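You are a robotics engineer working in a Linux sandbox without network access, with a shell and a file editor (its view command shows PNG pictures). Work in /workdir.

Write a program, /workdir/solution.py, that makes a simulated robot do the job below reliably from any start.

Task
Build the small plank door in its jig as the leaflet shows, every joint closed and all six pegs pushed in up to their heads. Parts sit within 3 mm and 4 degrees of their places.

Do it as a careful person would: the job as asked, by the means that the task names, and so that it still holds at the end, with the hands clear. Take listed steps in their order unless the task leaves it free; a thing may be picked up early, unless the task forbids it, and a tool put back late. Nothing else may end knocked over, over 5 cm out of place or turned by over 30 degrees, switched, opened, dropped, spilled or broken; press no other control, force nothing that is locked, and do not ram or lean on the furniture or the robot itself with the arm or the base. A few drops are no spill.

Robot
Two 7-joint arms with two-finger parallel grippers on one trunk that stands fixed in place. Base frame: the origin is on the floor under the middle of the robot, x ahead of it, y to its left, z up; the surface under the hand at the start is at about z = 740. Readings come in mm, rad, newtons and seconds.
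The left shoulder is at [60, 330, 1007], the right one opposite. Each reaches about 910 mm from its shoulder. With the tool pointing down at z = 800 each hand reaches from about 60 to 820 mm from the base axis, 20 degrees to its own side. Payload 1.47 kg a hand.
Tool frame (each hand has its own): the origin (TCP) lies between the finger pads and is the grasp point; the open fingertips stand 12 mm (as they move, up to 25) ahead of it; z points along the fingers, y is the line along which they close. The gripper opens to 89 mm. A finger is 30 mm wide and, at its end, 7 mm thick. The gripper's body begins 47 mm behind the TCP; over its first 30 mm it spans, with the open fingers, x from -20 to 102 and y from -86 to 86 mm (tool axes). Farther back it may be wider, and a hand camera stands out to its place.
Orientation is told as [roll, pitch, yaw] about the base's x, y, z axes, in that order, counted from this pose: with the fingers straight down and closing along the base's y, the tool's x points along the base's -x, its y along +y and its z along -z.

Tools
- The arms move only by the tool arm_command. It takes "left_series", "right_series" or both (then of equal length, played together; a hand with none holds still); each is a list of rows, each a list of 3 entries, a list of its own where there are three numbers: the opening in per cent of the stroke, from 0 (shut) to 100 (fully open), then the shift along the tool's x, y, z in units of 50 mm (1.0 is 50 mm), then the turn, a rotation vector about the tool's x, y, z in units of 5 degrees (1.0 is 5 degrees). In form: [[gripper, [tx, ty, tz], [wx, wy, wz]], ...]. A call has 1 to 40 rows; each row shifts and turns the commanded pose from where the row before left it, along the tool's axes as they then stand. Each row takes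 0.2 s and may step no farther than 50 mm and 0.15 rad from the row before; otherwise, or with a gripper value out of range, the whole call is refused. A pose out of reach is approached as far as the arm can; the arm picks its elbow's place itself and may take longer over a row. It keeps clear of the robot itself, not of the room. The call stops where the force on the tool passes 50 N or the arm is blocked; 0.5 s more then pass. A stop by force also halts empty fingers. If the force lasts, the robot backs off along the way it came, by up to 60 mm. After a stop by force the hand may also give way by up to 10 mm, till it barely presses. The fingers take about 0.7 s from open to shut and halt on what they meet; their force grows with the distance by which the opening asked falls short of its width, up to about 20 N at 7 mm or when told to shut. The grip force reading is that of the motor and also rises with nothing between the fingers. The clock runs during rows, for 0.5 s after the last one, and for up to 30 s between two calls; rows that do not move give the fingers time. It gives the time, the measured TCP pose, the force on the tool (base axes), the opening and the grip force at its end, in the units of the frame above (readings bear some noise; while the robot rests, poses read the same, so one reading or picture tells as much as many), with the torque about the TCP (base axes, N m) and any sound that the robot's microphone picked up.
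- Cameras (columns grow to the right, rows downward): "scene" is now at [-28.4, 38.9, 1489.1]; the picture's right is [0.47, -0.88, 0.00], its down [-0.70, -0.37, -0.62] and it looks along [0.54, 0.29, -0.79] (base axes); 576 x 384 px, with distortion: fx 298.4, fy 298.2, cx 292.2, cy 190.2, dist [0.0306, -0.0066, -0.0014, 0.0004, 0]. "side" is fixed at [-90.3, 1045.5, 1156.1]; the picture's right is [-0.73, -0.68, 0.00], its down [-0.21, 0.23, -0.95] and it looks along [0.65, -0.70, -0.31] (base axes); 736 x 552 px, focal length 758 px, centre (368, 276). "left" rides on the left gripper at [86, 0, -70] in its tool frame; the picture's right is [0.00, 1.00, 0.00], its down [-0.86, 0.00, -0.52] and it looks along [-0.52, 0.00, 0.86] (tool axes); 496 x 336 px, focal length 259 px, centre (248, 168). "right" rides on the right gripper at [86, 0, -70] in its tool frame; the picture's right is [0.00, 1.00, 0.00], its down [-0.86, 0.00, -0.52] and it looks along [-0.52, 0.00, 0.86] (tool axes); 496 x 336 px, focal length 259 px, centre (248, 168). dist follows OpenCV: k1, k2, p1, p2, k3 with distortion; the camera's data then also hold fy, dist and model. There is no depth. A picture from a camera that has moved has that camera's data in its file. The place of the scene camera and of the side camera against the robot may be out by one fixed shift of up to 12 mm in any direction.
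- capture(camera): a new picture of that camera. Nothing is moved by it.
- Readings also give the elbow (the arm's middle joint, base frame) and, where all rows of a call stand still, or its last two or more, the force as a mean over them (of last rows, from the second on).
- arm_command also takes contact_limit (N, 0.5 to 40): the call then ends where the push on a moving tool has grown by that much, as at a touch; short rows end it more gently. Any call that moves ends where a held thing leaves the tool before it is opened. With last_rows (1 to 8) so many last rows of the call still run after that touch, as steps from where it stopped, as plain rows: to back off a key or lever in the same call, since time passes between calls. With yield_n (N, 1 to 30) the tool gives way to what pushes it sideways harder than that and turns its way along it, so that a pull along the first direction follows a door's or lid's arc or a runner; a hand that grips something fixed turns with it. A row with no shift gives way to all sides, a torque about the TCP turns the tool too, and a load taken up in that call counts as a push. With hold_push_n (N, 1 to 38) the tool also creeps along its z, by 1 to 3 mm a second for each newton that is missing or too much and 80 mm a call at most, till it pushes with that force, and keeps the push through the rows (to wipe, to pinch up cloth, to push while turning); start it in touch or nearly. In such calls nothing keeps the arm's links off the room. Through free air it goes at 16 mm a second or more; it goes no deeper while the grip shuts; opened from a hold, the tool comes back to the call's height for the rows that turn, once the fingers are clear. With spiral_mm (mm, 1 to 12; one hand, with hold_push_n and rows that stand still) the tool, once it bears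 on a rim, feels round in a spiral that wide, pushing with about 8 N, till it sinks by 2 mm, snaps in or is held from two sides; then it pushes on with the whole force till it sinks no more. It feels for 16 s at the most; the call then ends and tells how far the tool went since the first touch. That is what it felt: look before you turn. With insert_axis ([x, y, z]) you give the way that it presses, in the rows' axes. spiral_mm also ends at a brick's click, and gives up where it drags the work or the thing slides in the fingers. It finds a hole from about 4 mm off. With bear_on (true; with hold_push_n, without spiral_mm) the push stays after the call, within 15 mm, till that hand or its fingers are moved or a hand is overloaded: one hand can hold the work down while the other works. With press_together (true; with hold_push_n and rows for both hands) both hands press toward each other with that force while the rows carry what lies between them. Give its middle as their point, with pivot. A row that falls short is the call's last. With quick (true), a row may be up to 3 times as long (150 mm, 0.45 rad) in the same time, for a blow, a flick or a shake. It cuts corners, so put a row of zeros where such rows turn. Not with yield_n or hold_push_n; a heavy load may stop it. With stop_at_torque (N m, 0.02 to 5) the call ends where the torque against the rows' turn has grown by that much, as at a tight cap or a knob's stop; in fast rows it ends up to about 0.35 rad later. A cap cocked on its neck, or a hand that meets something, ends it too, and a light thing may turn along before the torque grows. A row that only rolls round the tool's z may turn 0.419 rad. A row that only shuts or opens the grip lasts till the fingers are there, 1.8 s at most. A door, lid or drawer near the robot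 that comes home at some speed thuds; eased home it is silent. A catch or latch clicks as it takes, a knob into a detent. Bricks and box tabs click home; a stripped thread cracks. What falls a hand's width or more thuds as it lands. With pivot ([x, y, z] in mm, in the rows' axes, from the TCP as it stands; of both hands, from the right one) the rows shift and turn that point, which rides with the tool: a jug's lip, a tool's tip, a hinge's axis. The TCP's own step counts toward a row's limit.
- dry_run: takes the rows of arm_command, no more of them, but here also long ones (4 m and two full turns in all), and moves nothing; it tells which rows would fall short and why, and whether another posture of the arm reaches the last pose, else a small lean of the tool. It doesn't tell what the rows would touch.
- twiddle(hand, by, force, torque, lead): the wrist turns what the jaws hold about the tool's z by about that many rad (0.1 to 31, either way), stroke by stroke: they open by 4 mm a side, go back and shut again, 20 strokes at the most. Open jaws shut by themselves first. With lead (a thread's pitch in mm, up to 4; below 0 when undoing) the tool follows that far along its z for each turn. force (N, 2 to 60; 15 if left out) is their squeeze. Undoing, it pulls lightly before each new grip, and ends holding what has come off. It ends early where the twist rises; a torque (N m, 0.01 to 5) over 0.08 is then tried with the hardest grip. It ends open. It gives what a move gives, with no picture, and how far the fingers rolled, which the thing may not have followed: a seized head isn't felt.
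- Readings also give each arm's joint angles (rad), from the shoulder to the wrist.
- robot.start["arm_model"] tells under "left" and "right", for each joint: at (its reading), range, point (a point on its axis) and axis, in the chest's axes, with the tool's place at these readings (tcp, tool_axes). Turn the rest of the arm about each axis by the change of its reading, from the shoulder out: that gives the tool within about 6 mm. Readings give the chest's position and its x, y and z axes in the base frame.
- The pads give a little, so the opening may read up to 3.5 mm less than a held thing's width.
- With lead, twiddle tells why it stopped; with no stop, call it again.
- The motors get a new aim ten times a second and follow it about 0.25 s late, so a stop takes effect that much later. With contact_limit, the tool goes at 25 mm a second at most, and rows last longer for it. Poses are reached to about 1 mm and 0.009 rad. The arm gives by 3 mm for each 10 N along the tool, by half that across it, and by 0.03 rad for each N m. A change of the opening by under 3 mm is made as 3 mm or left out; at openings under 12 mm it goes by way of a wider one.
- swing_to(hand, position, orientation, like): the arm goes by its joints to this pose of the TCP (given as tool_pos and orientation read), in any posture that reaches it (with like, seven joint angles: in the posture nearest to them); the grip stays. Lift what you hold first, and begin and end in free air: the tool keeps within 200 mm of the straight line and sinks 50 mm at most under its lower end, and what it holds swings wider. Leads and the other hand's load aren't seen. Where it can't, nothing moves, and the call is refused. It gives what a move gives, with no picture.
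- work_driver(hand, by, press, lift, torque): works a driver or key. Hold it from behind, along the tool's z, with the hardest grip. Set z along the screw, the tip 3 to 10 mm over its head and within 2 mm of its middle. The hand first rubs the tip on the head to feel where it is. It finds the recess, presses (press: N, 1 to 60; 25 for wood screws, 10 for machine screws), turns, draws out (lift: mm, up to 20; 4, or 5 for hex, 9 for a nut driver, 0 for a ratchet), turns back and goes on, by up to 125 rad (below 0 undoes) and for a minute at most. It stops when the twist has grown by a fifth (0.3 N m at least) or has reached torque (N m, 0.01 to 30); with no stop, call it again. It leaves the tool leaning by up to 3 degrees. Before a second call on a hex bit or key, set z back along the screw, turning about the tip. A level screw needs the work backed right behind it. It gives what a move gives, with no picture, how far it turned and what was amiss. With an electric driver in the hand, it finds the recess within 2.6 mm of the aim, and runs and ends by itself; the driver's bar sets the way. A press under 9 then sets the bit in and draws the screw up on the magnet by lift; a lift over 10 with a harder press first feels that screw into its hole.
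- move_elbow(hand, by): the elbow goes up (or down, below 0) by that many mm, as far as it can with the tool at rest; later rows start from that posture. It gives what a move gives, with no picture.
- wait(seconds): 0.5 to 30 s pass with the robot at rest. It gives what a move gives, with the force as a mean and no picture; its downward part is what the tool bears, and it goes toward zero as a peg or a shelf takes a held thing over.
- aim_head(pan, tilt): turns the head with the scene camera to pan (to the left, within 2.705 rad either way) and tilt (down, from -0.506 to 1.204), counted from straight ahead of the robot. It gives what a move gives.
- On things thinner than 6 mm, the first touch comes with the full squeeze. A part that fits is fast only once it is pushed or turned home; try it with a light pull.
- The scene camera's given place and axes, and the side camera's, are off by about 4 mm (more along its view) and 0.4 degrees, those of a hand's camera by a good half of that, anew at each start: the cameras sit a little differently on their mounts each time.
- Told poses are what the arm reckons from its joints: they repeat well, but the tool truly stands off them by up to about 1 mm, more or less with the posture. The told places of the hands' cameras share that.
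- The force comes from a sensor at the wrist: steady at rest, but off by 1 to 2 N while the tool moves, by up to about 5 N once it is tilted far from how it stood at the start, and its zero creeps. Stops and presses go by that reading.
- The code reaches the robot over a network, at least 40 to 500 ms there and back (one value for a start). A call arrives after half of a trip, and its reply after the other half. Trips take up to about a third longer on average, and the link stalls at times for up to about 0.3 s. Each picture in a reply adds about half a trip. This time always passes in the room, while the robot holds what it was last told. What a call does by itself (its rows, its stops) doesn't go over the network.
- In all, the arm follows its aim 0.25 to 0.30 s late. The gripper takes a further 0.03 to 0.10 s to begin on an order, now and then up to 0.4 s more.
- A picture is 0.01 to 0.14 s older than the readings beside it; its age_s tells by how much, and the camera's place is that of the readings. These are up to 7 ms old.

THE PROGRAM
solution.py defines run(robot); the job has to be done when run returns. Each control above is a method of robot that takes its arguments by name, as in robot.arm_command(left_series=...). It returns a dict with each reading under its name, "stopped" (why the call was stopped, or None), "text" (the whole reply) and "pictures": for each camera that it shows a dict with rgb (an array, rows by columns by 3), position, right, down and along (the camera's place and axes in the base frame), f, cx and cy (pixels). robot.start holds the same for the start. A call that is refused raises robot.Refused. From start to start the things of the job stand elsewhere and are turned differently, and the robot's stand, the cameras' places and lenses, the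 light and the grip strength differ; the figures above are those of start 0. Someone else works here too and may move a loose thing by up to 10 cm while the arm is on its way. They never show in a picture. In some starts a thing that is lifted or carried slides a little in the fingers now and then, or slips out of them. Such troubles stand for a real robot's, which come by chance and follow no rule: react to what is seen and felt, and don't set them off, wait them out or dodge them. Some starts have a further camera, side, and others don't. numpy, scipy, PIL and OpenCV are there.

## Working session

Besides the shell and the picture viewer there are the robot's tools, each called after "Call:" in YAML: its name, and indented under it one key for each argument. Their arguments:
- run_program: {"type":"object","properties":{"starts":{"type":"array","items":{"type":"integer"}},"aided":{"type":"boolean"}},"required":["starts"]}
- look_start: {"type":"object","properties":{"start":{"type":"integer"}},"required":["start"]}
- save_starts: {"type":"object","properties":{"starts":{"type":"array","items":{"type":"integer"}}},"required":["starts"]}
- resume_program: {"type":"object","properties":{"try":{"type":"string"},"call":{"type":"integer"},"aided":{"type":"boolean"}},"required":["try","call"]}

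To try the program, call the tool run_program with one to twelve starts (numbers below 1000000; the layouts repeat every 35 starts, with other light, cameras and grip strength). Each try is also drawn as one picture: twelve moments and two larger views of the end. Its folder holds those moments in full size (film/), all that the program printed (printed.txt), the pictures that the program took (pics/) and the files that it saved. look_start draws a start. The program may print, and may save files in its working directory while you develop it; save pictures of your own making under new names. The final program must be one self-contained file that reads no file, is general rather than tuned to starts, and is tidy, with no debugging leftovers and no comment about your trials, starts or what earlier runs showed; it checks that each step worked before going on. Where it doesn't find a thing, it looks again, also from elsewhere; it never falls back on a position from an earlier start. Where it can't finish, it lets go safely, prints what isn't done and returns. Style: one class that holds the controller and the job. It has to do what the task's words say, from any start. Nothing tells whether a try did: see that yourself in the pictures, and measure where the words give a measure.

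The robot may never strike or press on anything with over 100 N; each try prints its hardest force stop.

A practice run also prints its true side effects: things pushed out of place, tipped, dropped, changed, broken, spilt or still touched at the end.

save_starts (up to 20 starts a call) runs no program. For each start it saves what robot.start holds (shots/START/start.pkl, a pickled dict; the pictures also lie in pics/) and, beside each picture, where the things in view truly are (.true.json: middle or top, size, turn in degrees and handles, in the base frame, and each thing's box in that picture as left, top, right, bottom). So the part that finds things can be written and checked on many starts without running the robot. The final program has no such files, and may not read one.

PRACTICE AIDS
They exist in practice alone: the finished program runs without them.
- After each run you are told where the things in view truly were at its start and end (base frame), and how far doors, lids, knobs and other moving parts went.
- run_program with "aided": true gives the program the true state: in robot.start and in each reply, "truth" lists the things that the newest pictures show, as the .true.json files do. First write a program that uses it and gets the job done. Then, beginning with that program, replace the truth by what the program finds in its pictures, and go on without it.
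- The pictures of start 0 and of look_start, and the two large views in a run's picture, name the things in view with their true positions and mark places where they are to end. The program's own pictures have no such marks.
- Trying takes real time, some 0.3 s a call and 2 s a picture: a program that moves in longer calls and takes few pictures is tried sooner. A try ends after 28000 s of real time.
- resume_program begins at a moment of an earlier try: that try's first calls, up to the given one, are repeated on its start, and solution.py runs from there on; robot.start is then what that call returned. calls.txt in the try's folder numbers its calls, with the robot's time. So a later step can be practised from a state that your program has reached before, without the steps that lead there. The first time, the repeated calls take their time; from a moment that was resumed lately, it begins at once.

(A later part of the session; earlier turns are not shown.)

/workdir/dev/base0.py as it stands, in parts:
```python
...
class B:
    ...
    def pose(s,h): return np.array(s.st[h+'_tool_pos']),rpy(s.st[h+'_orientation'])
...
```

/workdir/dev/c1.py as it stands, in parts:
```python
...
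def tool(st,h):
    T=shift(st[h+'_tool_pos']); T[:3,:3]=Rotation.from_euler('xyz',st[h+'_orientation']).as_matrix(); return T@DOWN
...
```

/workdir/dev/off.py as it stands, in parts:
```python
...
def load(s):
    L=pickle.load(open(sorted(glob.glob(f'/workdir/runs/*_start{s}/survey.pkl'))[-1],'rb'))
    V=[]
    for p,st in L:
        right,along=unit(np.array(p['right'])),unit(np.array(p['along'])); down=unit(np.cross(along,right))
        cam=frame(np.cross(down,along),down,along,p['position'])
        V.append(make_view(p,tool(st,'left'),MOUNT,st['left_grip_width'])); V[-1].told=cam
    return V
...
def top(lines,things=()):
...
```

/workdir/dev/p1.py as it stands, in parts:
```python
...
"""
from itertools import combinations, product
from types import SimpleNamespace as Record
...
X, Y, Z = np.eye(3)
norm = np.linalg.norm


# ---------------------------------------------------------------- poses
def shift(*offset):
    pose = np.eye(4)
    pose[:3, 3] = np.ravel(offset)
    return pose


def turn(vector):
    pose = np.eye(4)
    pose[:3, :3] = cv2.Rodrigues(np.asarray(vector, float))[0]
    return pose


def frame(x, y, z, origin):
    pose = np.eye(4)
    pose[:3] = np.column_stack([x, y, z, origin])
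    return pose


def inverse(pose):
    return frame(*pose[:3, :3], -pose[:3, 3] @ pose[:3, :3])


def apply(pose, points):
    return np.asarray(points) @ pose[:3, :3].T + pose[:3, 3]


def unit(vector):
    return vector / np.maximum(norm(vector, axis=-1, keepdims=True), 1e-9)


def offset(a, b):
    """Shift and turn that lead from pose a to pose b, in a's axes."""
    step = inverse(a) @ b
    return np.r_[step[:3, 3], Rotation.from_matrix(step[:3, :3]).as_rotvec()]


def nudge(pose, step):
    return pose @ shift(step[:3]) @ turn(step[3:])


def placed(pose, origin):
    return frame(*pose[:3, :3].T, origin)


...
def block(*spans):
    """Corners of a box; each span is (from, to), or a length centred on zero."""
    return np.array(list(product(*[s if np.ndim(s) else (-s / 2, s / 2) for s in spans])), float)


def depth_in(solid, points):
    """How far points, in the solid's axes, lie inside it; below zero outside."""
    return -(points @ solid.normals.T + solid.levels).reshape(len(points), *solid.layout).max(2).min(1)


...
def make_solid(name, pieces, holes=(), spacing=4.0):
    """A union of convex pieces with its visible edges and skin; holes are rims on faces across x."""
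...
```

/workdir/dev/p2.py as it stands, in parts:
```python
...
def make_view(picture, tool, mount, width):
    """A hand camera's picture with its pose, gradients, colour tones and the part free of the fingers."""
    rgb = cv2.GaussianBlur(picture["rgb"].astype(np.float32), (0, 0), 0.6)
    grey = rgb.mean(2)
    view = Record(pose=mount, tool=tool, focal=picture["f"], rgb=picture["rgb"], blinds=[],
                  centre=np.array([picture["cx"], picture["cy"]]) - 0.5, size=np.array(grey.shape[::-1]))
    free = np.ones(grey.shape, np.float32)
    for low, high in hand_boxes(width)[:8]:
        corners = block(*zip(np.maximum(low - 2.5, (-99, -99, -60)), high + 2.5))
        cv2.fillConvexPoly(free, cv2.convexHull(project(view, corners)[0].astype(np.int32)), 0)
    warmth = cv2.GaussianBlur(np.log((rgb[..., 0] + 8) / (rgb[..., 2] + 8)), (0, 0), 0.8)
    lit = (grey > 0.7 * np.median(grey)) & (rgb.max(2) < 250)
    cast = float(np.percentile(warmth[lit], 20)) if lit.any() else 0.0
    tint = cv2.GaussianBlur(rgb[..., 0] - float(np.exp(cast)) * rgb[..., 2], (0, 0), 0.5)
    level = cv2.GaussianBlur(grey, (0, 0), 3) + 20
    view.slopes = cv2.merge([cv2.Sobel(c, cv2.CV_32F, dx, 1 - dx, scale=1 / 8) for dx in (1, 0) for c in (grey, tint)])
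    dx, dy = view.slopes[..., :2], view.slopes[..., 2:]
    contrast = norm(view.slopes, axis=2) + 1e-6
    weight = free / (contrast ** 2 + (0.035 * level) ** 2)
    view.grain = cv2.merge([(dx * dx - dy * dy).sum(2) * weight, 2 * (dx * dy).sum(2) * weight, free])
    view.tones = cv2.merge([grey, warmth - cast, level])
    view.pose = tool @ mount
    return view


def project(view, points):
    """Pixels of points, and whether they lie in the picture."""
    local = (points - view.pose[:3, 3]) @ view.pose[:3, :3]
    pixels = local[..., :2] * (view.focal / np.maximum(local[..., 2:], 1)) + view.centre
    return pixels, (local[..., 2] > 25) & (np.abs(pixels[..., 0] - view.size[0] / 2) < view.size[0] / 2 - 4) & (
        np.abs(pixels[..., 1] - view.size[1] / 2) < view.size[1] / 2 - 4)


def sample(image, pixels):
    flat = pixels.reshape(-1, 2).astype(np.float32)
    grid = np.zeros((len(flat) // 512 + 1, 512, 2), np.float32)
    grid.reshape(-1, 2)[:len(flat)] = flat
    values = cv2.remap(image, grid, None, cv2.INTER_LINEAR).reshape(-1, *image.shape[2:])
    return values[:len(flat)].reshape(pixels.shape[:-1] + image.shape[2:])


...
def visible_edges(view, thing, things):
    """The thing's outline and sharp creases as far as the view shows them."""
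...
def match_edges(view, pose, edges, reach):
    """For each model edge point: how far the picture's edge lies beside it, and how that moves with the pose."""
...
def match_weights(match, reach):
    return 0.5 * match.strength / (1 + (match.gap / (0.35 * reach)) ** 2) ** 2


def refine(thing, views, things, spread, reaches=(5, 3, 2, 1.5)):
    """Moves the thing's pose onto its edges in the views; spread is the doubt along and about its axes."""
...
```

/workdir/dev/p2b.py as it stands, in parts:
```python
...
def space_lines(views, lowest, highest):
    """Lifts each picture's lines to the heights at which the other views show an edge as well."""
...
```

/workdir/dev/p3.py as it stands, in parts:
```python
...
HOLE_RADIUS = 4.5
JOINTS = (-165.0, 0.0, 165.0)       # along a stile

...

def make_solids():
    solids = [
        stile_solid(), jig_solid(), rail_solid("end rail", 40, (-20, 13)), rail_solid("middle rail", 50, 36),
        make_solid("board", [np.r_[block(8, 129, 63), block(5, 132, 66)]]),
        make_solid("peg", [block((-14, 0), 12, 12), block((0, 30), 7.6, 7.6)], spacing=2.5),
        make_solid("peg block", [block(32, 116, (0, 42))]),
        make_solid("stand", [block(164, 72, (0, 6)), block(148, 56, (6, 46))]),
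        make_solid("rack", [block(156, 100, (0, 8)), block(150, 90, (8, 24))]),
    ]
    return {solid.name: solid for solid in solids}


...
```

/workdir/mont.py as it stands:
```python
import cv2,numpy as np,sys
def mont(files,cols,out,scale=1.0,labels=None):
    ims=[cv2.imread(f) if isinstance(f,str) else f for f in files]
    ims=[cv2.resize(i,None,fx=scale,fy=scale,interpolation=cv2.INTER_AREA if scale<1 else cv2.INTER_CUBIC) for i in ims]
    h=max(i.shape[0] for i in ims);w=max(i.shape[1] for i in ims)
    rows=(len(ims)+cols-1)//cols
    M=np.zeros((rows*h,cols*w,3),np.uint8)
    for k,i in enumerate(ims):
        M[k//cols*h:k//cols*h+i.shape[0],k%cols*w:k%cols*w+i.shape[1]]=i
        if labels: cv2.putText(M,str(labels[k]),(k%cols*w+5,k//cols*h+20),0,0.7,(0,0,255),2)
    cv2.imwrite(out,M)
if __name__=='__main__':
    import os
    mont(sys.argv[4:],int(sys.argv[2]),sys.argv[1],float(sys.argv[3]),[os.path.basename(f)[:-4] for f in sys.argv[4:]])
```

View /workdir/view/a.png

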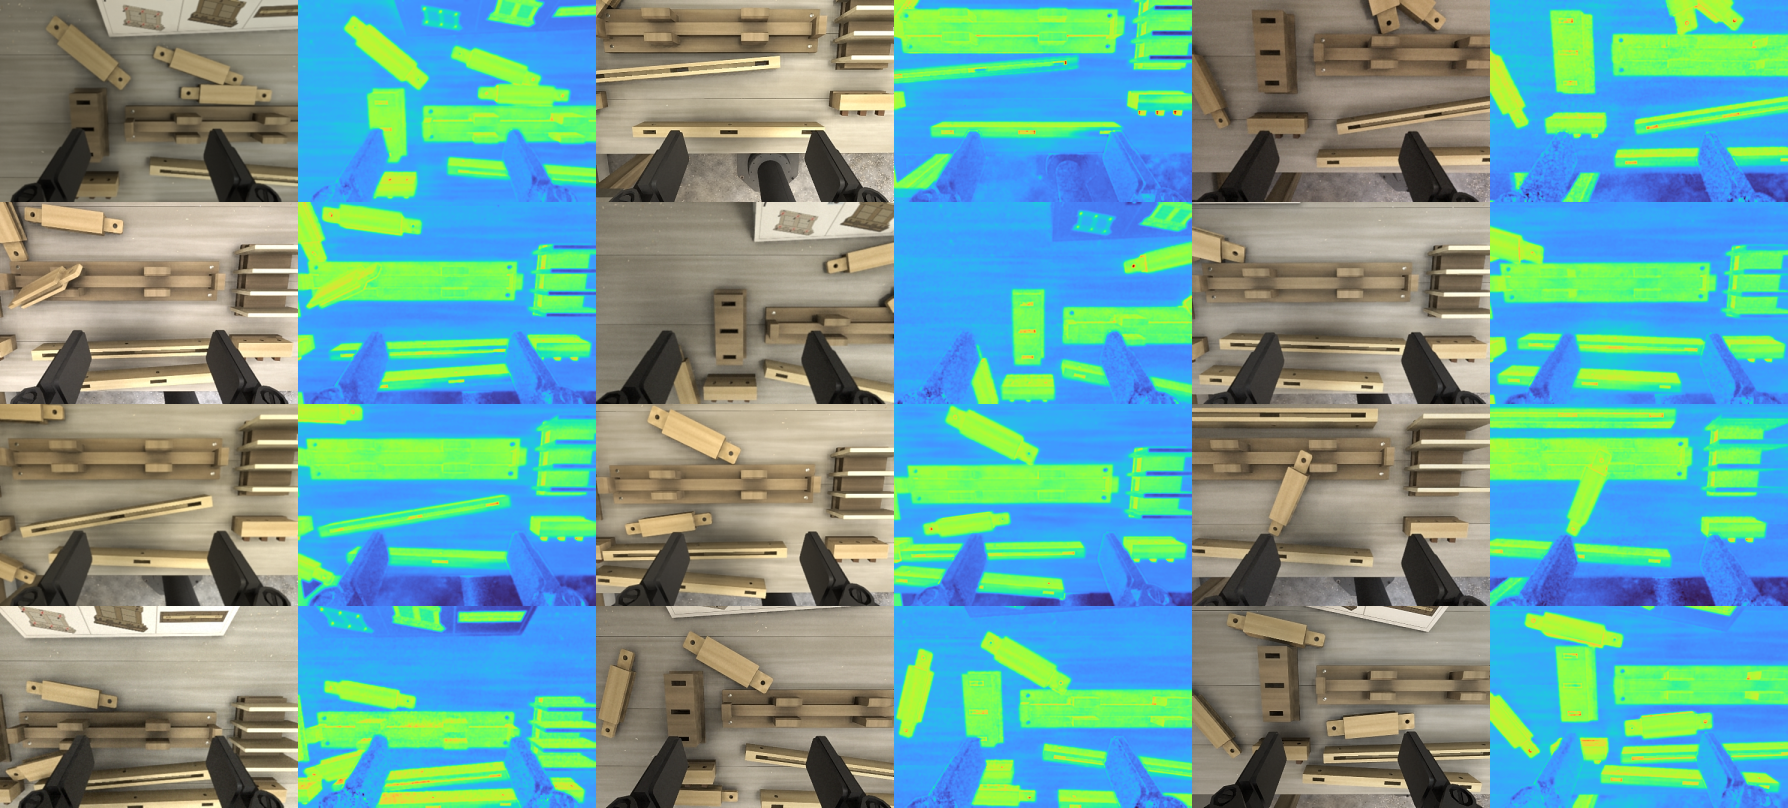

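```bash
cd /workdir/dev && python3 - <<'E'
s=open('p2.py').read()
s=s.replace("""    view.grain = cv2.merge([(dx * dx - dy * dy).sum(2) * weight, 2 * (dx * dy).sum(2) * weight, free])
    view.tones = cv2.merge([grey, warmth - cast, level])
""","""    wood = np.maximum(np.clip((warmth - cast - 0.08) / 0.1, 0, 1), np.float32(0.8) * (rgb[..., 0] > 240))
    view.grain = cv2.merge([(dx * dx - dy * dy).sum(2) * weight, 2 * (dx * dy).sum(2) * weight, free, wood * free])
    view.tones = cv2.merge([grey, warmth - cast, level])
""")
open('p2.py','w').write(s)
s=open('p3.py').read()
s=s.replace("""        make_solid("rack", [block(156, 100, (0, 8)), block(150, 90, (8, 24))]),
""","""        make_solid("rack", rack),
        make_solid("full rack", rack + [block(8, 132, 66) + slot for slot in BOARD_SLOTS]),
        make_solid("leaflet", [np.r_[block((0, 190), 420, (0, 0)), block((134, 136), 420, (265, 265))]], spacing=6),
""").replace("""def make_solids():
""","""def make_solids():
    rack = [block(156, 100, (0, 8)), block(150, 90, (8, 24))]
""").replace("""JOINTS = (""","""BOARD_SLOTS = [(x, 0, 41) for x in (-60, -20, 20, 60)]
PEG_SLOTS = [(-16, y, 27) for y in (-38, 0, 38)]
JOINTS = (""")
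open('p3.py','w').write(s)
E
cat >> p2b.py <<'E'
def woodiness(views, points):
    """Share of the views that show wood where these points would be."""
    total = np.zeros(points.shape[:-1] + (2,), np.float32)
    for view in views:
        pixels, inside = project(view, points)
        total += inside[..., None] * sample(view.grain, pixels)[..., 2:]
    return (total[..., 1] + 0.35) / (total[..., 0] + 0.5)


def guesses(solid, lines, table):
    """Poses that lay a long edge of the solid on one of the lines and leave it near the table."""
    lines = np.r_[lines, lines[:, ::-1]]
    lengths, along = norm(lines[:, 1] - lines[:, 0], axis=1), unit(lines[:, 1] - lines[:, 0])
    side = unit(np.cross(Z, along))
    bases = np.tile(np.eye(4), (len(lines), 1, 1))
    bases[:, :3] = np.stack([along, side, np.cross(along, side), lines[:, 0]], 2)
    rolls = np.array([turn(X * a) for a in np.radians(np.arange(0, 360, 90 if solid.fixed else 10))])
    poses = [np.empty((0, 4, 4))]
    for box, (x, y), flip in product(solid.boxes, permutations(np.eye(3), 2), FLIPS if solid.fixed else FLIPS[:1]):
        spin = frame(x, y, np.cross(x, y), np.zeros(3)) @ flip
        corners = apply(spin, box)
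        length = np.ptp(corners[:, 0])
        if length > 0.45 * np.ptp(box, axis=0).max() or length > 80:
            fitting = bases[(lengths < length + 8) & (lengths > 0.3 * length)]
            poses.append((fitting[:, None] @ (rolls @ shift(-corners.min(0)) @ spin)).reshape(-1, 4, 4))
    poses = np.concatenate(poses)
    lowest = (poses[:, 2, :3] @ np.vstack(solid.pieces).T).min(1) + poses[:, 2, 3] - table
    if not solid.fixed:
        return poses[(lowest > -7) & (lowest < 90)]
    poses = poses[(poses[:, 2, 2] > 0.995) & (np.abs(poses[:, 2, 3] - table) < 7)]
    return np.array([shift(*p[:2, 3], table) @ turn(Z * heading(p[:, 0])) for p in poses]).reshape(-1, 4, 4)


def rough_scores(solid, poses, views):
    """For many poses: how well the solid's main edges follow edges in the views."""
    edges = solid.edges[solid.edges[:, 12] < 0.4]
    edges = edges[np.linspace(0, len(edges) - 1, 70).astype(int)].astype(np.float32)
    spins, origins = poses[:, :3, :3].transpose(0, 2, 1).astype(np.float32), poses[:, None, :3, 3].astype(np.float32)
    points, along = edges[:, :3] @ spins + origins, edges[:, 3:6] @ spins
    votes, voters = np.zeros(len(poses)), np.zeros(len(poses))
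    for view in views:
        near = np.flatnonzero(project(view, origins[:, 0])[1])
        sight = (view.pose[:3, 3] - origins[near]) @ poses[near, :3, :3] - edges[:, :3]
        facing = np.maximum((sight * edges[:, 6:9]).sum(2), (sight * edges[:, 9:12]).sum(2)) > 0
        pixels, inside = project(view, points[near])
        tangent = unit(project(view, points[near] + along[near])[0] - pixels)
        grain = sample(view.grain, pixels) * (facing & inside)[..., None]
        votes[near] += np.maximum(grain[..., 0] * (tangent[..., 1] ** 2 - tangent[..., 0] ** 2)
                                  - 2 * grain[..., 1] * tangent[..., 0] * tangent[..., 1], 0).sum(1)
        voters[near] += grain[..., 2].sum(1)
    return votes / (voters + 40)


def support(thing, views, things):
    """How well the views bear out that the thing is where its pose says, from 0 to 1."""
    hits, count, wood, area = 0, 0, 0, 0
    for view in views:
        edges = visible_edges(view, thing, things)
        if len(edges) > 3:
            match = match_edges(view, thing.pose, edges, 1.5)
            hits += (np.minimum(2 * match.strength, 1) * np.exp(-(match.gap / 1.2) ** 2)).sum()
            count += len(edges)
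            pixels, inside = project(view, apply(thing.pose, thing.solid.skin[:, :3] - 2 * thing.solid.skin[:, 3:]))
            free, woody = sample(view.grain, pixels[inside])[:, 2:].sum(0)
            wood, area = wood + woody, area + free
    return hits / (count + 10) * (min(1.1 * wood / (area + 1e-6), 1) ** 3 if thing.solid.wooden else 1)


def overlap(thing, things):
    """How deep the thing would reach into any of the others."""
    inner = apply(thing.pose, thing.solid.skin[::3, :3] - 3 * thing.solid.skin[::3, 3:])
    return max([(depth_in(t.solid, apply(inverse(t.pose), inner)) > 0).mean() for t in things if t is not thing] + [0])


def find(solid, lines, views, things, table, tries=10):
    """The best place for one more thing of this kind among the known ones, with its support."""
    spots = lines[:, :1] + (lines[:, 1:] - lines[:, :1]) * np.linspace(0.1, 0.9, 5)[:, None]
    open_ = woodiness(views, spots).mean(1) > (0.3 if solid.wooden else -1)
    for thing in things:
        inside = depth_in(thing.solid, apply(inverse(thing.pose), spots.reshape(-1, 3))) > -1
        open_ &= ~inside.reshape(-1, 5).all(1)
    poses = guesses(solid, lines[open_], table)
    probes = solid.skin[np.linspace(0, len(solid.skin) - 1, 14).astype(int)]
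    probes = (probes[:, :3] - 3.5 * probes[:, 3:]) @ poses[:, :3, :3].transpose(0, 2, 1) + poses[:, None, :3, 3]
    if solid.wooden:
        keep = woodiness(views, probes.astype(np.float32)).mean(1) > 0.8
        poses, probes = poses[keep], probes[keep]
    n1 = len(poses)
    for thing in things:
        inside = depth_in(thing.solid, apply(inverse(thing.pose), probes.reshape(-1, 3))) > 1
        keep = inside.reshape(-1, 14).sum(1) < 3
        poses, probes = poses[keep], probes[keep]
    scores, best = rough_scores(solid, poses, views), Record(solid=solid, pose=None, support=0)
    spread = (6, 6, 0.3, 0.001, 0.001, 0.05) if solid.fixed else (6, 6, 6, 0.1, 0.1, 0.1)
    corners = block(*zip(solid.low, solid.high)) @ poses[:, :3, :3].transpose(0, 2, 1) + poses[:, None, :3, 3]
    marks = np.sort(corners @ np.array([[0.9, 0.3, 0.3], [-0.3, 0.9, -0.3], [0.1, 0.1, 1]]).T, axis=1).reshape(-1, 24)
    log = []
    for _ in range(tries):
        if not (scores > 0).any():
            break
        index = scores.argmax()
        rough = scores[index]
        scores[np.abs(marks - marks[index]).max(1) < 8] = 0
        guess = refine(Record(solid=solid, pose=poses[index]), views, things, spread, (4, 2.5, 1.5))
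        guess.support = support(guess, views, things) * (overlap(guess, things) < 0.04)
        log.append("%.2f>%.2f" % (rough, guess.support))
        best = max(best, guess, key=lambda t: t.support)
    if best.pose is not None:
        for flip in solid.flips:
            guess = refine(Record(solid=solid, pose=best.pose @ flip), views, things, spread, (2.5, 1.5))
            guess.support = support(guess, views, things)
            log.append("f%.2f" % guess.support)
            best = max(best, guess, key=lambda t: t.support)
    best.log = (solid.name, open_.sum(), n1, len(poses), *log)
    return best


E
python3 - <<'E'
s=open('p1.py').read()
s=s.replace("combinations, product","combinations, permutations, product").replace("""def placed(pose""","""def heading(vector):
    return np.arctan2(vector[1], vector[0])


def placed(pose""").replace("norm = np.linalg.norm\n","norm = np.linalg.norm\nFLIPS = [np.diag([x, y, x * y, 1.0]) for x in (1, -1) for y in (1, -1)]     # none, and half turns about x, y, z\n")
s=s.replace('''    return -(points @ solid.normals.T + solid.levels).reshape(len(points), *solid.layout).max(2).min(1)
''','''    depth = np.minimum(points - solid.low, solid.high - points).min(1)
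    near = depth > -15
    depth[near] = -(solid.normals @ points[near].T + solid.levels[:, None]).reshape(*solid.layout, -1).max(1).min(0)
    return depth
''')
open('p1.py','w').write(s)
s=open('p3.py').read()
s=s.replace("""    return {solid.name: solid for solid in solids}
""","""    for s in solids:
        s.fixed = s.name in ("jig", "peg block", "stand", "rack", "full rack", "leaflet")
        s.wooden = s.name != "leaflet"
        s.boxes = s.pieces if s.fixed else [block(*zip(s.low, s.high))]
        s.flips = {"stile": FLIPS[1:2], "end rail": FLIPS[1:2], "leaflet": []}.get(s.name, [])
        if "rail" in s.name:
            s.boxes = [block(22, 2 * s.high[1], 120)]
        if s.name == "leaflet":
            s.boxes = [block((0, 190), 420, (0, 1))]
    return {solid.name: solid for solid in solids}
""")
open('p3.py','w').write(s)
E
cat > t4.py <<'E'
from off import *
S=make_solids()
def detect(V,verbose=1):
    L=space_lines(V,735,920); T=[]
    for k in ('jig','stand','full rack','peg block','peg block','leaflet','stile','stile','middle rail','end rail','end rail'):
        t=time.time(); b=find(S[k],L,V,T,740)
        if verbose: print('  ',*b.log,'| %.2f'%b.support,None if b.pose is None else b.pose[:3,3].round(),'%.1fs'%(time.time()-t))
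        if b.pose is not None: T.append(b)
    return L,T
if __name__=='__main__':
    ims=[]
    for s in map(int,sys.argv[1:]):
        V=load(s); print(s); L,T=detect(V[1:24])
        pickle.dump([(t.solid.name,t.pose) for t in T],open(f'/tmp/T{s}.pkl','wb'))
        ims.append(top([],T))
    mont(ims,2,'/workdir/view/a.png')
E
python3 t4.py 7 23
```

```text
7
   jig 1661 474 474 0.50>0.55 0.38>0.41 0.38>0.41 0.36>0.36 0.35>0.40 0.34>0.34 0.34>0.35 0.33>0.37 0.32>0.33 0.31>0.32 | 0.55 [622. 242. 739.] 2.6s
   stand 1545 296 136 0.48>0.57 0.33>0.37 0.32>0.33 0.30>0.17 0.30>0.25 0.29>0.25 0.28>0.36 0.25>0.17 0.24>0.00 0.24>0.16 | 0.57 [621. 542. 739.] 0.9s
   full rack 1478 53 35 0.47>0.44 0.25>0.15 0.22>0.14 0.20>0.13 0.18>0.00 0.16>0.10 0.15>0.00 0.15>0.00 0.14>0.00 0.13>0.00 | 0.44 [622. -77. 740.] 1.5s
   peg block 1440 421 244 0.66>0.63 0.62>0.65 0.50>0.45 0.47>0.42 0.47>0.42 0.44>0.47 0.43>0.26 0.38>0.20 0.38>0.31 0.36>0.19 | 0.65 [478. -78. 740.] 0.5s
   peg block 1426 394 186 0.66>0.63 0.50>0.45 0.47>0.42 0.43>0.26 0.38>0.20 0.36>0.19 0.35>0.21 0.35>0.19 0.34>0.16 0.34>0.23 | 0.63 [478. 541. 740.] 0.7s
   leaflet 2201 6006 5945 0.52>0.66 0.39>0.52 0.38>0.50 0.37>0.51 0.37>0.47 0.36>0.49 0.36>0.47 0.36>0.52 0.35>0.44 0.35>0.47 | 0.66 [819. 397. 740.] 1.3s
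   stile 1369 829 556 0.69>0.68 0.63>0.63 0.60>0.58 0.58>0.52 0.57>0.67 0.55>0.59 0.54>0.54 0.52>0.56 0.52>0.27 0.51>0.43 f0.63 | 0.68 [471. 219. 758.] 1.4s
   stile 1279 717 361 0.57>0.67 0.51>0.00 0.50>0.00 0.50>0.23 0.48>0.57 0.47>0.00 0.46>0.44 0.45>0.00 0.45>0.00 0.44>0.00 f0.51 | 0.67 [403. 148. 757.] 1.4s
   middle rail 1231 6861 4745 0.53>0.56 0.51>0.00 0.50>0.51 0.50>0.48 0.49>0.00 0.47>0.51 0.46>0.00 0.46>0.00 0.45>0.00 0.45>0.41 | 0.56 [760. 455. 770.] 3.8s
   end rail 1210 10963 7097 0.61>0.56 0.59>0.62 0.50>0.60 0.49>0.59 0.49>0.00 0.48>0.47 0.47>0.42 0.47>0.00 0.46>0.53 0.45>0.00 f0.59 | 0.62 [609. 372. 794.] 4.7s
   end rail 1178 9649 4427 0.61>0.56 0.49>0.59 0.49>0.00 0.48>0.47 0.47>0.00 0.46>0.53 0.45>0.00 0.45>0.00 0.44>0.00 0.44>0.00 f0.56 | 0.59 [745. 322. 750.] 3.9s
23
   jig 1624 1066 1066 0.51>0.49 0.39>0.38 0.36>0.33 0.36>0.39 0.35>0.33 0.34>0.28 0.34>0.35 0.33>0.30 0.32>0.20 0.31>0.35 | 0.49 [673. 290. 741.] 2.7s
   stand 1592 348 185 0.42>0.41 0.35>0.00 0.31>0.00 0.29>0.00 0.29>0.00 0.29>0.00 0.28>0.00 0.28>0.30 0.27>0.00 0.26>0.31 | 0.41 [672. 589. 740.] 1.0s
   full rack 1567 384 210 0.27>0.25 0.27>0.00 0.25>0.00 0.25>0.00 0.25>0.00 0.24>0.00 0.23>0.00 0.23>0.00 0.23>0.00 0.23>0.00 | 0.25 [674. -30. 740.] 2.1s
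   peg block 1529 532 317 0.55>0.47 0.53>0.42 0.44>0.30 0.42>0.36 0.40>0.24 0.38>0.30 0.38>0.21 0.38>0.21 0.37>0.18 0.36>0.23 | 0.47 [528. 589. 740.] 0.7s
   peg block 1527 530 241 0.53>0.42 0.40>0.24 0.38>0.21 0.38>0.21 0.37>0.18 0.36>0.23 0.36>0.21 0.36>0.23 0.36>0.18 0.36>0.21 | 0.42 [529. -32. 740.] 0.9s
   leaflet 2255 4016 4007 0.38>0.38 0.37>0.38 0.36>0.40 0.36>0.39 0.35>0.40 0.34>0.38 0.34>0.37 0.34>0.62 0.33>0.34 0.32>0.39 | 0.62 [805. 524. 740.] 1.6s
   stile 1508 1819 1534 0.73>0.75 0.63>0.66 0.63>0.64 0.62>0.59 0.59>0.58 0.55>0.59 0.55>0.47 0.54>0.00 0.54>0.44 0.53>0.73 f0.68 | 0.75 [747. 301. 766.] 2.2s
   stile 1423 1411 1049 0.55>0.59 0.52>0.25 0.51>0.59 0.50>0.00 0.49>0.51 0.48>0.00 0.47>0.00 0.46>0.48 0.46>0.42 0.46>0.50 f0.43 | 0.59 [473. 301. 767.] 1.6s
   middle rail 1377 17719 12062 0.60>0.65 0.52>0.65 0.45>0.64 0.42>0.42 0.42>0.31 0.42>0.00 0.42>0.00 0.41>0.45 0.41>0.00 0.40>0.00 | 0.65 [763. 806. 756.] 5.3s
   end rail 1361 24002 15376 0.60>0.64 0.56>0.64 0.54>0.61 0.54>0.65 0.53>0.62 0.49>0.57 0.48>0.55 0.48>0.61 0.47>0.49 0.46>0.42 f0.67 | 0.67 [656. 536. 759.] 6.4s
   end rail 1334 23556 14631 0.60>0.64 0.56>0.64 0.54>0.61 0.49>0.57 0.48>0.61 0.47>0.49 0.46>0.56 0.46>0.37 0.45>0.53 0.45>0.00 f0.63 | 0.64 [595. 277. 766.] 5.8s
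```

View /workdir/view/a.png

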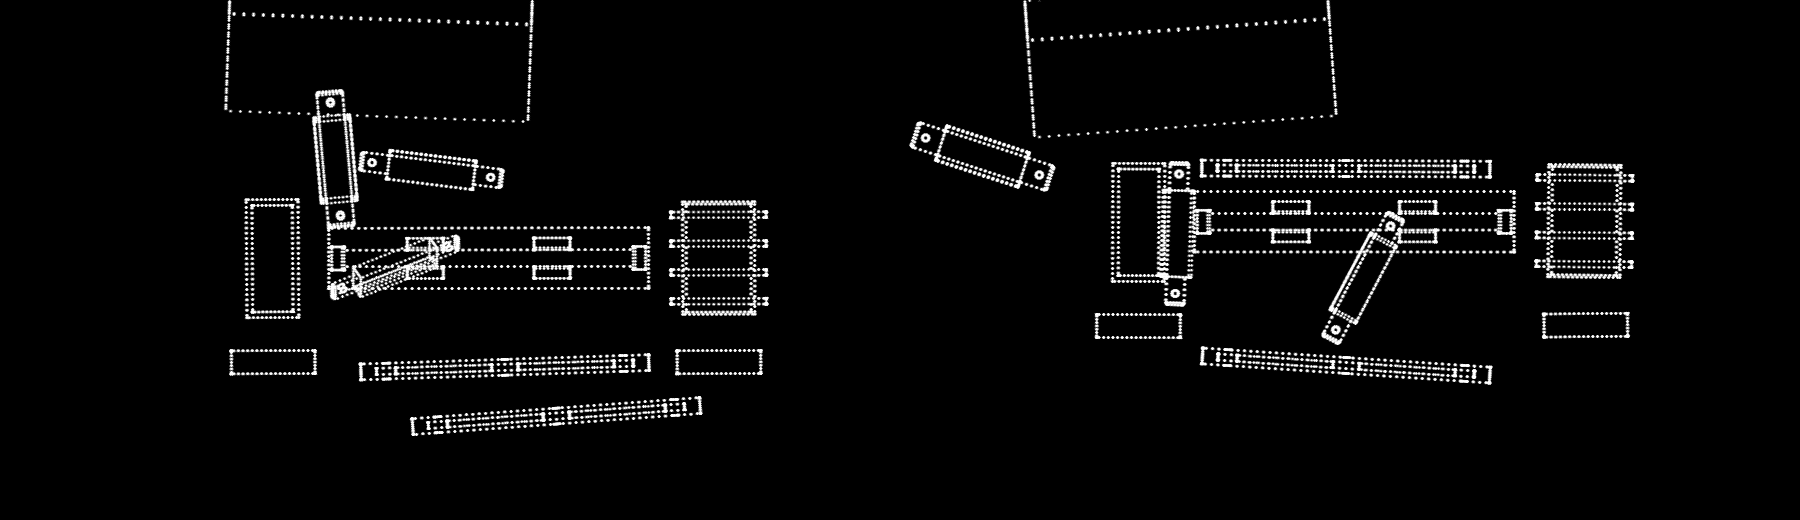

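```bash
cd /workdir/dev && (python3 t4.py 4 11 0 3 > /tmp/a.txt & python3 t4.py 8 19 21 25 > /tmp/b.txt; wait) ; cat > t5.py <<'E'
from off import *
S=make_solids()
def ba(V,T,base,perview=False,focal=True,world=False):
    cal=np.eye(4); pv=[np.eye(4) for v in V]; f0=V[0].focal; df=0; dc=np.zeros(2); c0=V[0].centre.copy()
    n=9+6*len(T)+6*len(V)
    for it,reach in enumerate((4,4,3,3,2.5,2,2,1.5,1.5,1.5,1.5)):
        H=np.zeros((n,n)); g=np.zeros(n); res=[]
        for vi,v in enumerate(V):
            v.pose=base(v)@cal@pv[vi]; v.focal=f0+df; v.centre=c0+dc
            if it%4==0: v.seen=[visible_edges(v,t,T) for t in T]
            for ti,t in enumerate(T):
                e=v.seen[ti]
                if len(e)<3: continue
                m=match_edges(v,t.pose,e,reach)
                loc=apply(inverse(v.pose)@t.pose,e[:,:3]); nrm=-m.by_camera[:,:2]/m.scale[:,None]
                J=np.c_[m.by_camera,(nrm*loc[:,:2]/loc[:,2:]).sum(1),nrm,m.by_thing,m.by_camera]
                idx=np.r_[0:9,9+6*ti+np.arange(6),9+6*len(T)+6*vi+np.arange(6)]
                w=match_weights(m,reach); H[np.ix_(idx,idx)]+=J.T*w@J; g[idx]+=J.T*w@m.gap; res+=list(m.gap[m.strength>.5])
        pr=np.r_[np.ones(6)*.01,.01 if focal else 1e6,[1e6]*2,np.tile([.01,.01,.01,10,10,10],len(T)),np.tile([1,1,1,1e5,1e5,1e5] if perview else [1e6]*3+[1e12]*3,len(V))]
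        o=9+6*len(T); g[o:]-=pr[o:]*np.concatenate([offset(np.eye(4),p) for p in pv])
        d=np.linalg.solve(H+np.diag(pr),g)
        cal=nudge(cal,d[:6]); df+=d[6]; dc+=d[7:9]
        for ti,t in enumerate(T): t.pose=nudge(t.pose,d[9+6*ti:15+6*ti])
        pv=[nudge(p,d[o+6*i:o+6*i+6]) for i,p in enumerate(pv)]
    for v in V: v.focal=f0; v.centre=c0
    E=np.array([offset(np.eye(4),p) for p in pv])*[1,1,1,1e3,1e3,1e3]
    print('  res %.3f'%np.median(np.abs(res)),'cal',offset(np.eye(4),cal)*[1,1,1,1e3,1e3,1e3],'f',f0,'%.2f'%df,'pv',E.std(0),'jig',T[0].pose[:3,3],'stile z',[round(t.pose[2,3],1) for t in T if t.solid.name=='stile'])
    return E
for s in (7,23,4,11,0,3):
    V=load(s); print(s)
    get=lambda:[Record(solid=S[k],pose=p) for k,p in pickle.load(open(f'/tmp/T{s}.pkl','rb')) if k!='leaflet']
    ba(V,get(),lambda v:v.tool@MOUNT,focal=False)
    ba(V,get(),lambda v:v.told,focal=False)
    ba(V,get(),lambda v:v.tool@MOUNT)
    E=ba(V,get(),lambda v:v.tool@MOUNT,True)
    D=np.array([np.r_[v.told[:3,3]-(v.tool@MOUNT)[:3,3],1e3*Rotation.from_matrix(v.told[:3,:3]@(v.tool@MOUNT)[:3,:3].T).as_rotvec(),offset(v.tool@MOUNT,v.told)*[1,1,1,1e3,1e3,1e3]] for v in V])
    print('  told-world',D.mean(0)[:6],D.std(0)[:6],'\n  told-cam',D.mean(0)[6:],D.std(0)[6:])
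E
python3 t5.py
```

```text
7
  res 0.213 cal [-0.72  0.59 -1.55  0.77  5.78 -0.27] f 259.0 -0.00 pv [0. 0. 0. 0. 0. 0.] jig [621.73 240.68 740.  ] stile z [np.float64(760.2), np.float64(760.0)]
  res 0.217 cal [-0.29  0.04 -1.24  0.58  4.36  0.57] f 259.0 -0.00 pv [0. 0. 0. 0. 0. 0.] jig [621.49 238.75 739.64] stile z [np.float64(759.9), np.float64(759.8)]
  res 0.213 cal [-0.68  0.75 -0.47  1.16  5.69 -0.27] f 259.0 -1.00 pv [0. 0. 0. 0. 0. 0.] jig [621.72 240.68 740.15] stile z [np.float64(760.4), np.float64(760.3)]
  res 0.161 cal [-0.72  0.34 -0.6   0.76  5.78 -0.29] f 259.0 -0.30 pv [0.2  0.11 0.19 0.46 0.8  0.94] jig [621.93 240.55 739.01] stile z [np.float64(759.5), np.float64(759.6)]
  told-world [-0.42 -1.43 -0.04 -1.74  0.23  1.21] [0.38 0.36 0.2  0.75 0.75 0.94] 
  told-cam [ 0.74  0.57  0.18  0.11  1.31 -1.1 ] [1.13 0.55 0.22 0.97 1.29 0.99]
23
  res 0.230 cal [-0.18  0.66  4.66  2.77 -0.99  0.06] f 259.0 -0.00 pv [0. 0. 0. 0. 0. 0.] jig [671.61 289.64 740.17] stile z [np.float64(760.6), np.float64(760.5)]
  res 0.218 cal [ 0.24 -0.17  5.34  1.99 -1.52 -1.77] f 259.0 0.00 pv [0. 0. 0. 0. 0. 0.] jig [672.47 288.52 739.33] stile z [np.float64(759.5), np.float64(759.8)]
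  res 0.229 cal [-0.18  0.8   5.33  3.15 -0.99  0.05] f 259.0 -0.65 pv [0. 0. 0. 0. 0. 0.] jig [671.61 289.65 740.28] stile z [np.float64(760.7), np.float64(760.6)]
  res 0.177 cal [ 0.04  0.58  5.14  3.1  -1.44 -0.07] f 259.0 -0.22 pv [0.13 0.12 0.23 0.53 0.5  0.66] jig [671.82 289.56 739.37] stile z [np.float64(759.7), np.float64(759.9)]
  told-world [ 0.92 -0.46  0.13 -1.31  0.72 -2.38] [0.34 0.41 0.31 0.55 0.77 0.71] 
  told-cam [ 0.35 -0.18 -0.06 -0.17  0.05  2.27] [0.62 0.82 0.5  1.13 1.51 0.76]
4
  res 0.230 cal [ 1.28 -0.8   3.97  2.89 -0.64 -4.03] f 259.0 0.00 pv [0. 0. 0. 0. 0. 0.] jig [672.45 339.6  739.2 ] stile z [np.float64(759.5), np.float64(759.3)]
  res 0.210 cal [ 1.52 -1.03  3.2   2.22 -1.23 -3.42] f 259.0 -0.00 pv [0. 0. 0. 0. 0. 0.] jig [671.72 338.74 739.97] stile z [np.float64(760.2), np.float64(760.0)]
  res 0.231 cal [ 1.28 -0.79  3.95  2.91 -0.64 -4.03] f 259.0 0.01 pv [0. 0. 0. 0. 0. 0.] jig [672.45 339.6  739.21] stile z [np.float64(759.5), np.float64(759.3)]
  res 0.184 cal [ 1.27 -0.91  4.09  2.69 -0.52 -3.98] f 259.0 0.05 pv [0.15 0.12 0.23 0.46 0.52 0.61] jig [672.41 339.61 738.71] stile z [np.float64(759.2), np.float64(759.2)]
  told-world [-1.1  -0.82  0.08 -0.18 -0.9   0.35] [0.36 0.28 0.23 0.6  0.78 0.58] 
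  told-cam [ 0.44  0.93  0.09  0.81  0.19 -0.32] [0.79 0.6  0.3  0.9  0.53 0.63]
11
  res 0.261 cal [-1.46 -0.17  0.94  3.08  1.43  1.71] f 259.0 0.00 pv [0. 0. 0. 0. 0. 0.] jig [620.47 240.46 740.54] stile z [np.float64(761.1), np.float64(760.8)]
  res 0.272 cal [-1.5  -0.83  1.54  2.56  1.53  2.47] f 259.0 0.00 pv [0. 0. 0. 0. 0. 0.] jig [619.22 239.71 739.87] stile z [np.float64(760.5), np.float64(760.3)]
  res 0.259 cal [-1.42 -0.24 -0.13  2.97  1.31  1.71] f 259.0 0.98 pv [0. 0. 0. 0. 0. 0.] jig [620.49 240.49 740.41] stile z [np.float64(760.9), np.float64(760.7)]
  res 0.188 cal [-1.62 -0.04  1.63  4.59  1.77  1.92] f 259.0 -0.11 pv [0.28 0.15 0.18 0.46 1.24 0.91] jig [620.73 240.18 739.08] stile z [np.float64(760.0), np.float64(759.8)]
  told-world [-1.55 -0.5   0.13 -0.65 -0.23  0.32] [0.33 0.27 0.34 0.71 0.77 0.79] 
  told-cam [ 0.23  1.18  0.05  0.55  0.29 -0.31] [0.69 0.85 0.56 0.78 0.71 0.84]
0
  res 0.272 cal [ 1.4   0.48 -3.59  4.57 -1.22 -2.31] f 259.0 0.00 pv [0. 0. 0. 0. 0. 0.] jig [522.23 339.85 740.32] stile z [np.float64(755.2), np.float64(792.8)]
  res 0.255 cal [ 1.43 -0.39 -2.88  3.8  -1.27 -2.34] f 259.0 0.00 pv [0. 0. 0. 0. 0. 0.] jig [521.81 338.66 739.51] stile z [np.float64(753.7), np.float64(791.8)]
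  res 0.272 cal [ 1.41  0.19 -5.22  3.85 -1.24 -2.32] f 259.0 1.49 pv [0. 0. 0. 0. 0. 0.] jig [522.26 339.84 740.15] stile z [np.float64(754.5), np.float64(792.6)]
  res 0.240 cal [ 1.3  -0.48 -2.41  3.79 -1.19 -2.36] f 259.0 1.18 pv [0.16 0.27 0.29 0.85 0.7  0.75] jig [522.16 339.91 737.2 ] stile z [np.float64(755.2), np.float64(790.5)]
  told-world [-1.04 -0.8   0.09 -1.11 -0.96 -0.06] [0.37 0.27 0.28 0.88 0.77 0.79] 
  told-cam [0.48 0.92 0.06 0.79 0.46 0.07] [0.72 0.59 0.31 1.36 0.9  0.8 ]
3
  res 0.196 cal [-2.28  0.21 -0.54  6.01  4.96  0.27] f 259.0 0.00 pv [0. 0. 0. 0. 0. 0.] jig [721.76 240.15 740.41] stile z [np.float64(760.8), np.float64(760.8)]
  res 0.182 cal [-1.79 -0.89  0.35  5.05  3.97 -0.05] f 259.0 0.00 pv [0. 0. 0. 0. 0. 0.] jig [721.73 238.58 739.16] stile z [np.float64(759.6), np.float64(759.8)]
  res 0.195 cal [-2.28  0.26 -0.27  6.17  4.96  0.27] f 259.0 -0.23 pv [0. 0. 0. 0. 0. 0.] jig [721.76 240.15 740.43] stile z [np.float64(760.8), np.float64(760.9)]
  res 0.147 cal [-2.26 -0.69 -0.11  4.96  4.76  0.21] f 259.0 0.34 pv [0.15 0.14 0.17 0.49 0.66 0.63] jig [722.22 240.06 738.94] stile z [np.float64(759.3), np.float64(759.5)]
  told-world [-0.29 -1.3   0.08 -0.24  0.29 -0.76] [0.32 0.29 0.2  0.55 0.99 0.67] 
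  told-cam [ 0.69  0.46  0.04 -0.04 -0.13  0.68] [1.01 0.49 0.21 0.88 0.8  0.73]
```

```bash
cd /workdir/dev && cat >> p2.py <<'E'
def calibrate(mount, views, things, reaches=(4, 3, 3, 2, 2, 1.5, 1.5)):
    """Fits the camera's seat on the hand together with the poses of things seen from many sides."""
    stiffness = np.tile((0.02, 0.02, 0.02, 100, 100, 100), len(things) + 1)
    seen = [(v, i, e) for v in views for i, t in enumerate(things) for e in [visible_edges(v, t, things)] if len(e) > 3]
    for reach in reaches:
        matrix, vector = np.diag(stiffness), np.zeros(len(stiffness))
        for view, i, edges in seen:
            match = match_edges(view, things[i].pose, edges, reach)
            jacobian, index = np.c_[match.by_camera, match.by_thing], np.r_[0:6, 6 * i + 6:6 * i + 12]
            weighted = jacobian.T * match_weights(match, reach)
            matrix[np.ix_(index, index)] += weighted @ jacobian
            vector[index] += weighted @ match.gap
        steps = np.linalg.solve(matrix, vector).reshape(-1, 6)
        mount = nudge(mount, steps[0])
        for thing, step in zip(things, steps[1:]):
            thing.pose = nudge(thing.pose, step)
        for view in views:
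            view.pose = view.tool @ mount
    return mount


E
cat > t4.py <<'E'
from off import *
S=make_solids()
def detect(V,verbose=1):
    T=[]; M=MOUNT; out=[]
    for ks in (('jig','stand','full rack','peg block','peg block'),('leaflet','stile','stile','middle rail','end rail','end rail')):
        L=space_lines(V,735,920)
        for k in ks:
            t=time.time(); b=find(S[k],L,V,T,740)
            if verbose>1: print('  ',*b.log,'| %.2f'%b.support,None if b.pose is None else b.pose[:3,3].round(),'%.1fs'%(time.time()-t))
            if b.pose is not None: T.append(b)
        M=calibrate(M,V,[t for t in T if t.solid.wooden])
    if verbose:
        print('  ',' | '.join('%s %.2f%s %d %d %.1f'%(t.solid.name[:5],support(t,V,T),'(%s)'%t.log[-1] if t.solid.flips else '',*t.pose[:3,3]+[.5,.5,0]) for t in T))
    return L,T
if __name__=='__main__':
    ims=[]
    for s in map(int,sys.argv[2:]):
        V=load(s); print(s); L,T=detect(V[1:24],int(sys.argv[1]))
        pickle.dump([(t.solid.name,t.pose) for t in T],open(f'/tmp/T{s}.pkl','wb'))
        cv2.imwrite(f'/tmp/top{s}.png',top([],T))
E
(python3 t4.py 1 0 3 4 7 8 11 > /tmp/a.txt & python3 t4.py 1 19 21 23 25 28 34 > /tmp/b.txt; wait); cat /tmp/a.txt /tmp/b.txt; cd ..; python3 mont.py view/a.png 3 0.66 /tmp/top{0,3,4,7,8,11,19,21,23,25,28,34}.png
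```

```text
0
   jig 0.75 522 340 740.4 | stand 0.75 522 640 740.1 | peg b 0.69 382 20 740.0 | peg b 0.68 382 640 740.0 | leafl 0.58 247 478 740.0 | stile 0.75(f0.72) 410 307 760.3 | middl 0.73 676 634 751.2 | end r 0.72(f0.71) 591 339 751.5 | end r 0.75(f0.74) 650 402 751.5
3
   jig 0.78 722 240 740.7 | stand 0.81 721 540 740.6 | full  0.55 722 -79 740.7 | peg b 0.81 577 540 741.1 | peg b 0.78 578 -79 741.0 | leafl 0.69 329 706 740.0 | stile 0.85(f0.79) 643 301 761.2 | stile 0.84(f0.59) 515 204 761.1 | middl 0.75 474 628 752.0 | end r 0.79(f0.73) 666 687 751.6 | end r 0.72(f0.70) 825 413 754.8
4
   jig 0.75 672 340 739.3 | stand 0.78 672 640 739.4 | peg b 0.78 529 640 739.3 | peg b 0.74 533 19 739.1 | leafl 0.60 398 242 739.9 | stile 0.81(f0.76) 553 317 759.6 | stile 0.80(f0.55) 451 359 759.3 | middl 0.72 809 443 775.8 | end r 0.83(f0.70) 610 803 750.4 | end r 0.71(f0.71) 787 386 750.4
7
   jig 0.77 622 241 740.4 | stand 0.80 621 541 740.0 | full  0.55 622 -79 740.3 | peg b 0.78 477 -78 740.9 | peg b 0.76 476 540 740.6 | leafl 0.58 347 660 740.0 | stile 0.80(f0.58) 404 147 760.5 | stile 0.80(f0.73) 471 218 760.5 | middl 0.75 759 455 775.8 | end r 0.79(f0.70) 744 320 751.5 | end r 0.76(f0.73) 609 371 796.8
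8
   jig 0.74 522 239 739.6 | stand 0.76 522 539 739.6 | full  0.55 521 -80 739.2 | peg b 0.76 377 539 739.4 | peg b 0.72 376 -79 740.1 | leafl 0.73 132 706 740.0 | stile 0.78(f0.56) 384 267 760.0 | stile 0.74(f0.69) 273 206 759.8 | middl 0.72 620 118 753.7 | end r 0.76(f0.76) 671 238 750.2 | end r 0.71(f0.71) 378 649 750.2
11
   jig 0.76 620 240 740.2 | stand 0.74 620 540 740.8 | full  0.60 621 -78 739.4 | peg b 0.79 476 -77 740.5 | peg b 0.78 476 540 741.1 | leafl 0.65 345 371 739.9 | stile 0.80(f0.57) 403 278 760.8 | stile 0.79(f0.73) 487 224 760.3 | middl 0.70 703 462 783.5 | end r 0.76(f0.75) 451 703 752.0 | end r 0.68(f0.61) 750 506 793.1
19
   jig 0.71 672 240 739.4 | stand 0.73 672 540 739.9 | full  0.48 672 -79 739.4 | peg b 0.74 528 -79 740.4 | peg b 0.74 528 540 740.2 | leafl 0.60 397 180 740.0 | stile 0.77(f0.71) 553 240 760.1 | stile 0.77(f0.53) 455 185 760.2 | middl 0.39 772 442 751.6 | end r 0.77(f0.77) 438 536 750.7
21
   jig 0.77 622 239 739.9 | stand 0.78 622 539 740.1 | peg b 0.79 476 -79 741.1 | peg b 0.80 477 540 740.0 | leafl 0.61 823 378 740.0 | stile 0.80(f0.58) 395 322 760.3 | stile 0.79(f0.73) 472 279 760.2 | middl 0.72 723 273 751.2 | end r 0.79(f0.74) 533 343 750.9 | end r 0.80(f0.79) 754 581 751.0
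23
   jig 0.75 672 290 739.2 | stand 0.81 672 590 738.8 | full  0.46 672 -30 738.7 | peg b 0.75 528 590 739.4 | peg b 0.76 532 -29 739.3 | leafl 0.62 805 517 740.0 | stile 0.86(f0.76) 747 302 759.6 | stile 0.80(f0.56) 472 301 759.5 | middl 0.71 763 807 749.8 | end r 0.79(f0.77) 656 536 753.5 | end r 0.78(f0.75) 595 278 761.2
25
   jig 0.78 522 240 739.5 | stand 0.79 522 540 739.7 | full  0.72 522 -79 739.0 | peg b 0.74 377 -79 739.8 | peg b 0.79 377 540 739.7 | leafl 0.62 248 307 740.0 | stile 0.80(f0.59) 349 201 759.7 | stile 0.77(f0.70) 412 227 759.7 | middl 0.68 441 400 757.3 | end r 0.77(f0.77) 604 339 750.6 | end r 0.75(f0.71) 571 670 750.7
28
   jig 0.78 572 339 739.6 | stand 0.77 573 639 739.8 | full  0.48 571 19 739.2 | peg b 0.77 428 19 740.1 | peg b 0.71 432 639 740.0 | leafl 0.62 297 308 740.0 | stile 0.86(f0.61) 351 275 759.9 | stile 0.82(f0.77) 450 312 759.7 | middl 0.71 670 546 753.6 | end r 0.76(f0.65) 362 628 750.1 | end r 0.75(f0.75) 603 788 751.0
34
   jig 0.80 622 340 740.7 | stand 0.79 622 640 740.4 | full  0.62 622 20 740.3 | peg b 0.80 477 640 741.2 | peg b 0.83 478 20 741.0 | leafl 0.64 347 535 740.0 | stile 0.82(f0.77) 471 347 761.0 | stile 0.82(f0.61) 406 394 760.7 | middl 0.75 533 442 751.7 | end r 0.79(f0.74) 539 808 752.1 | end r 0.79(f0.80) 732 641 754.8
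```

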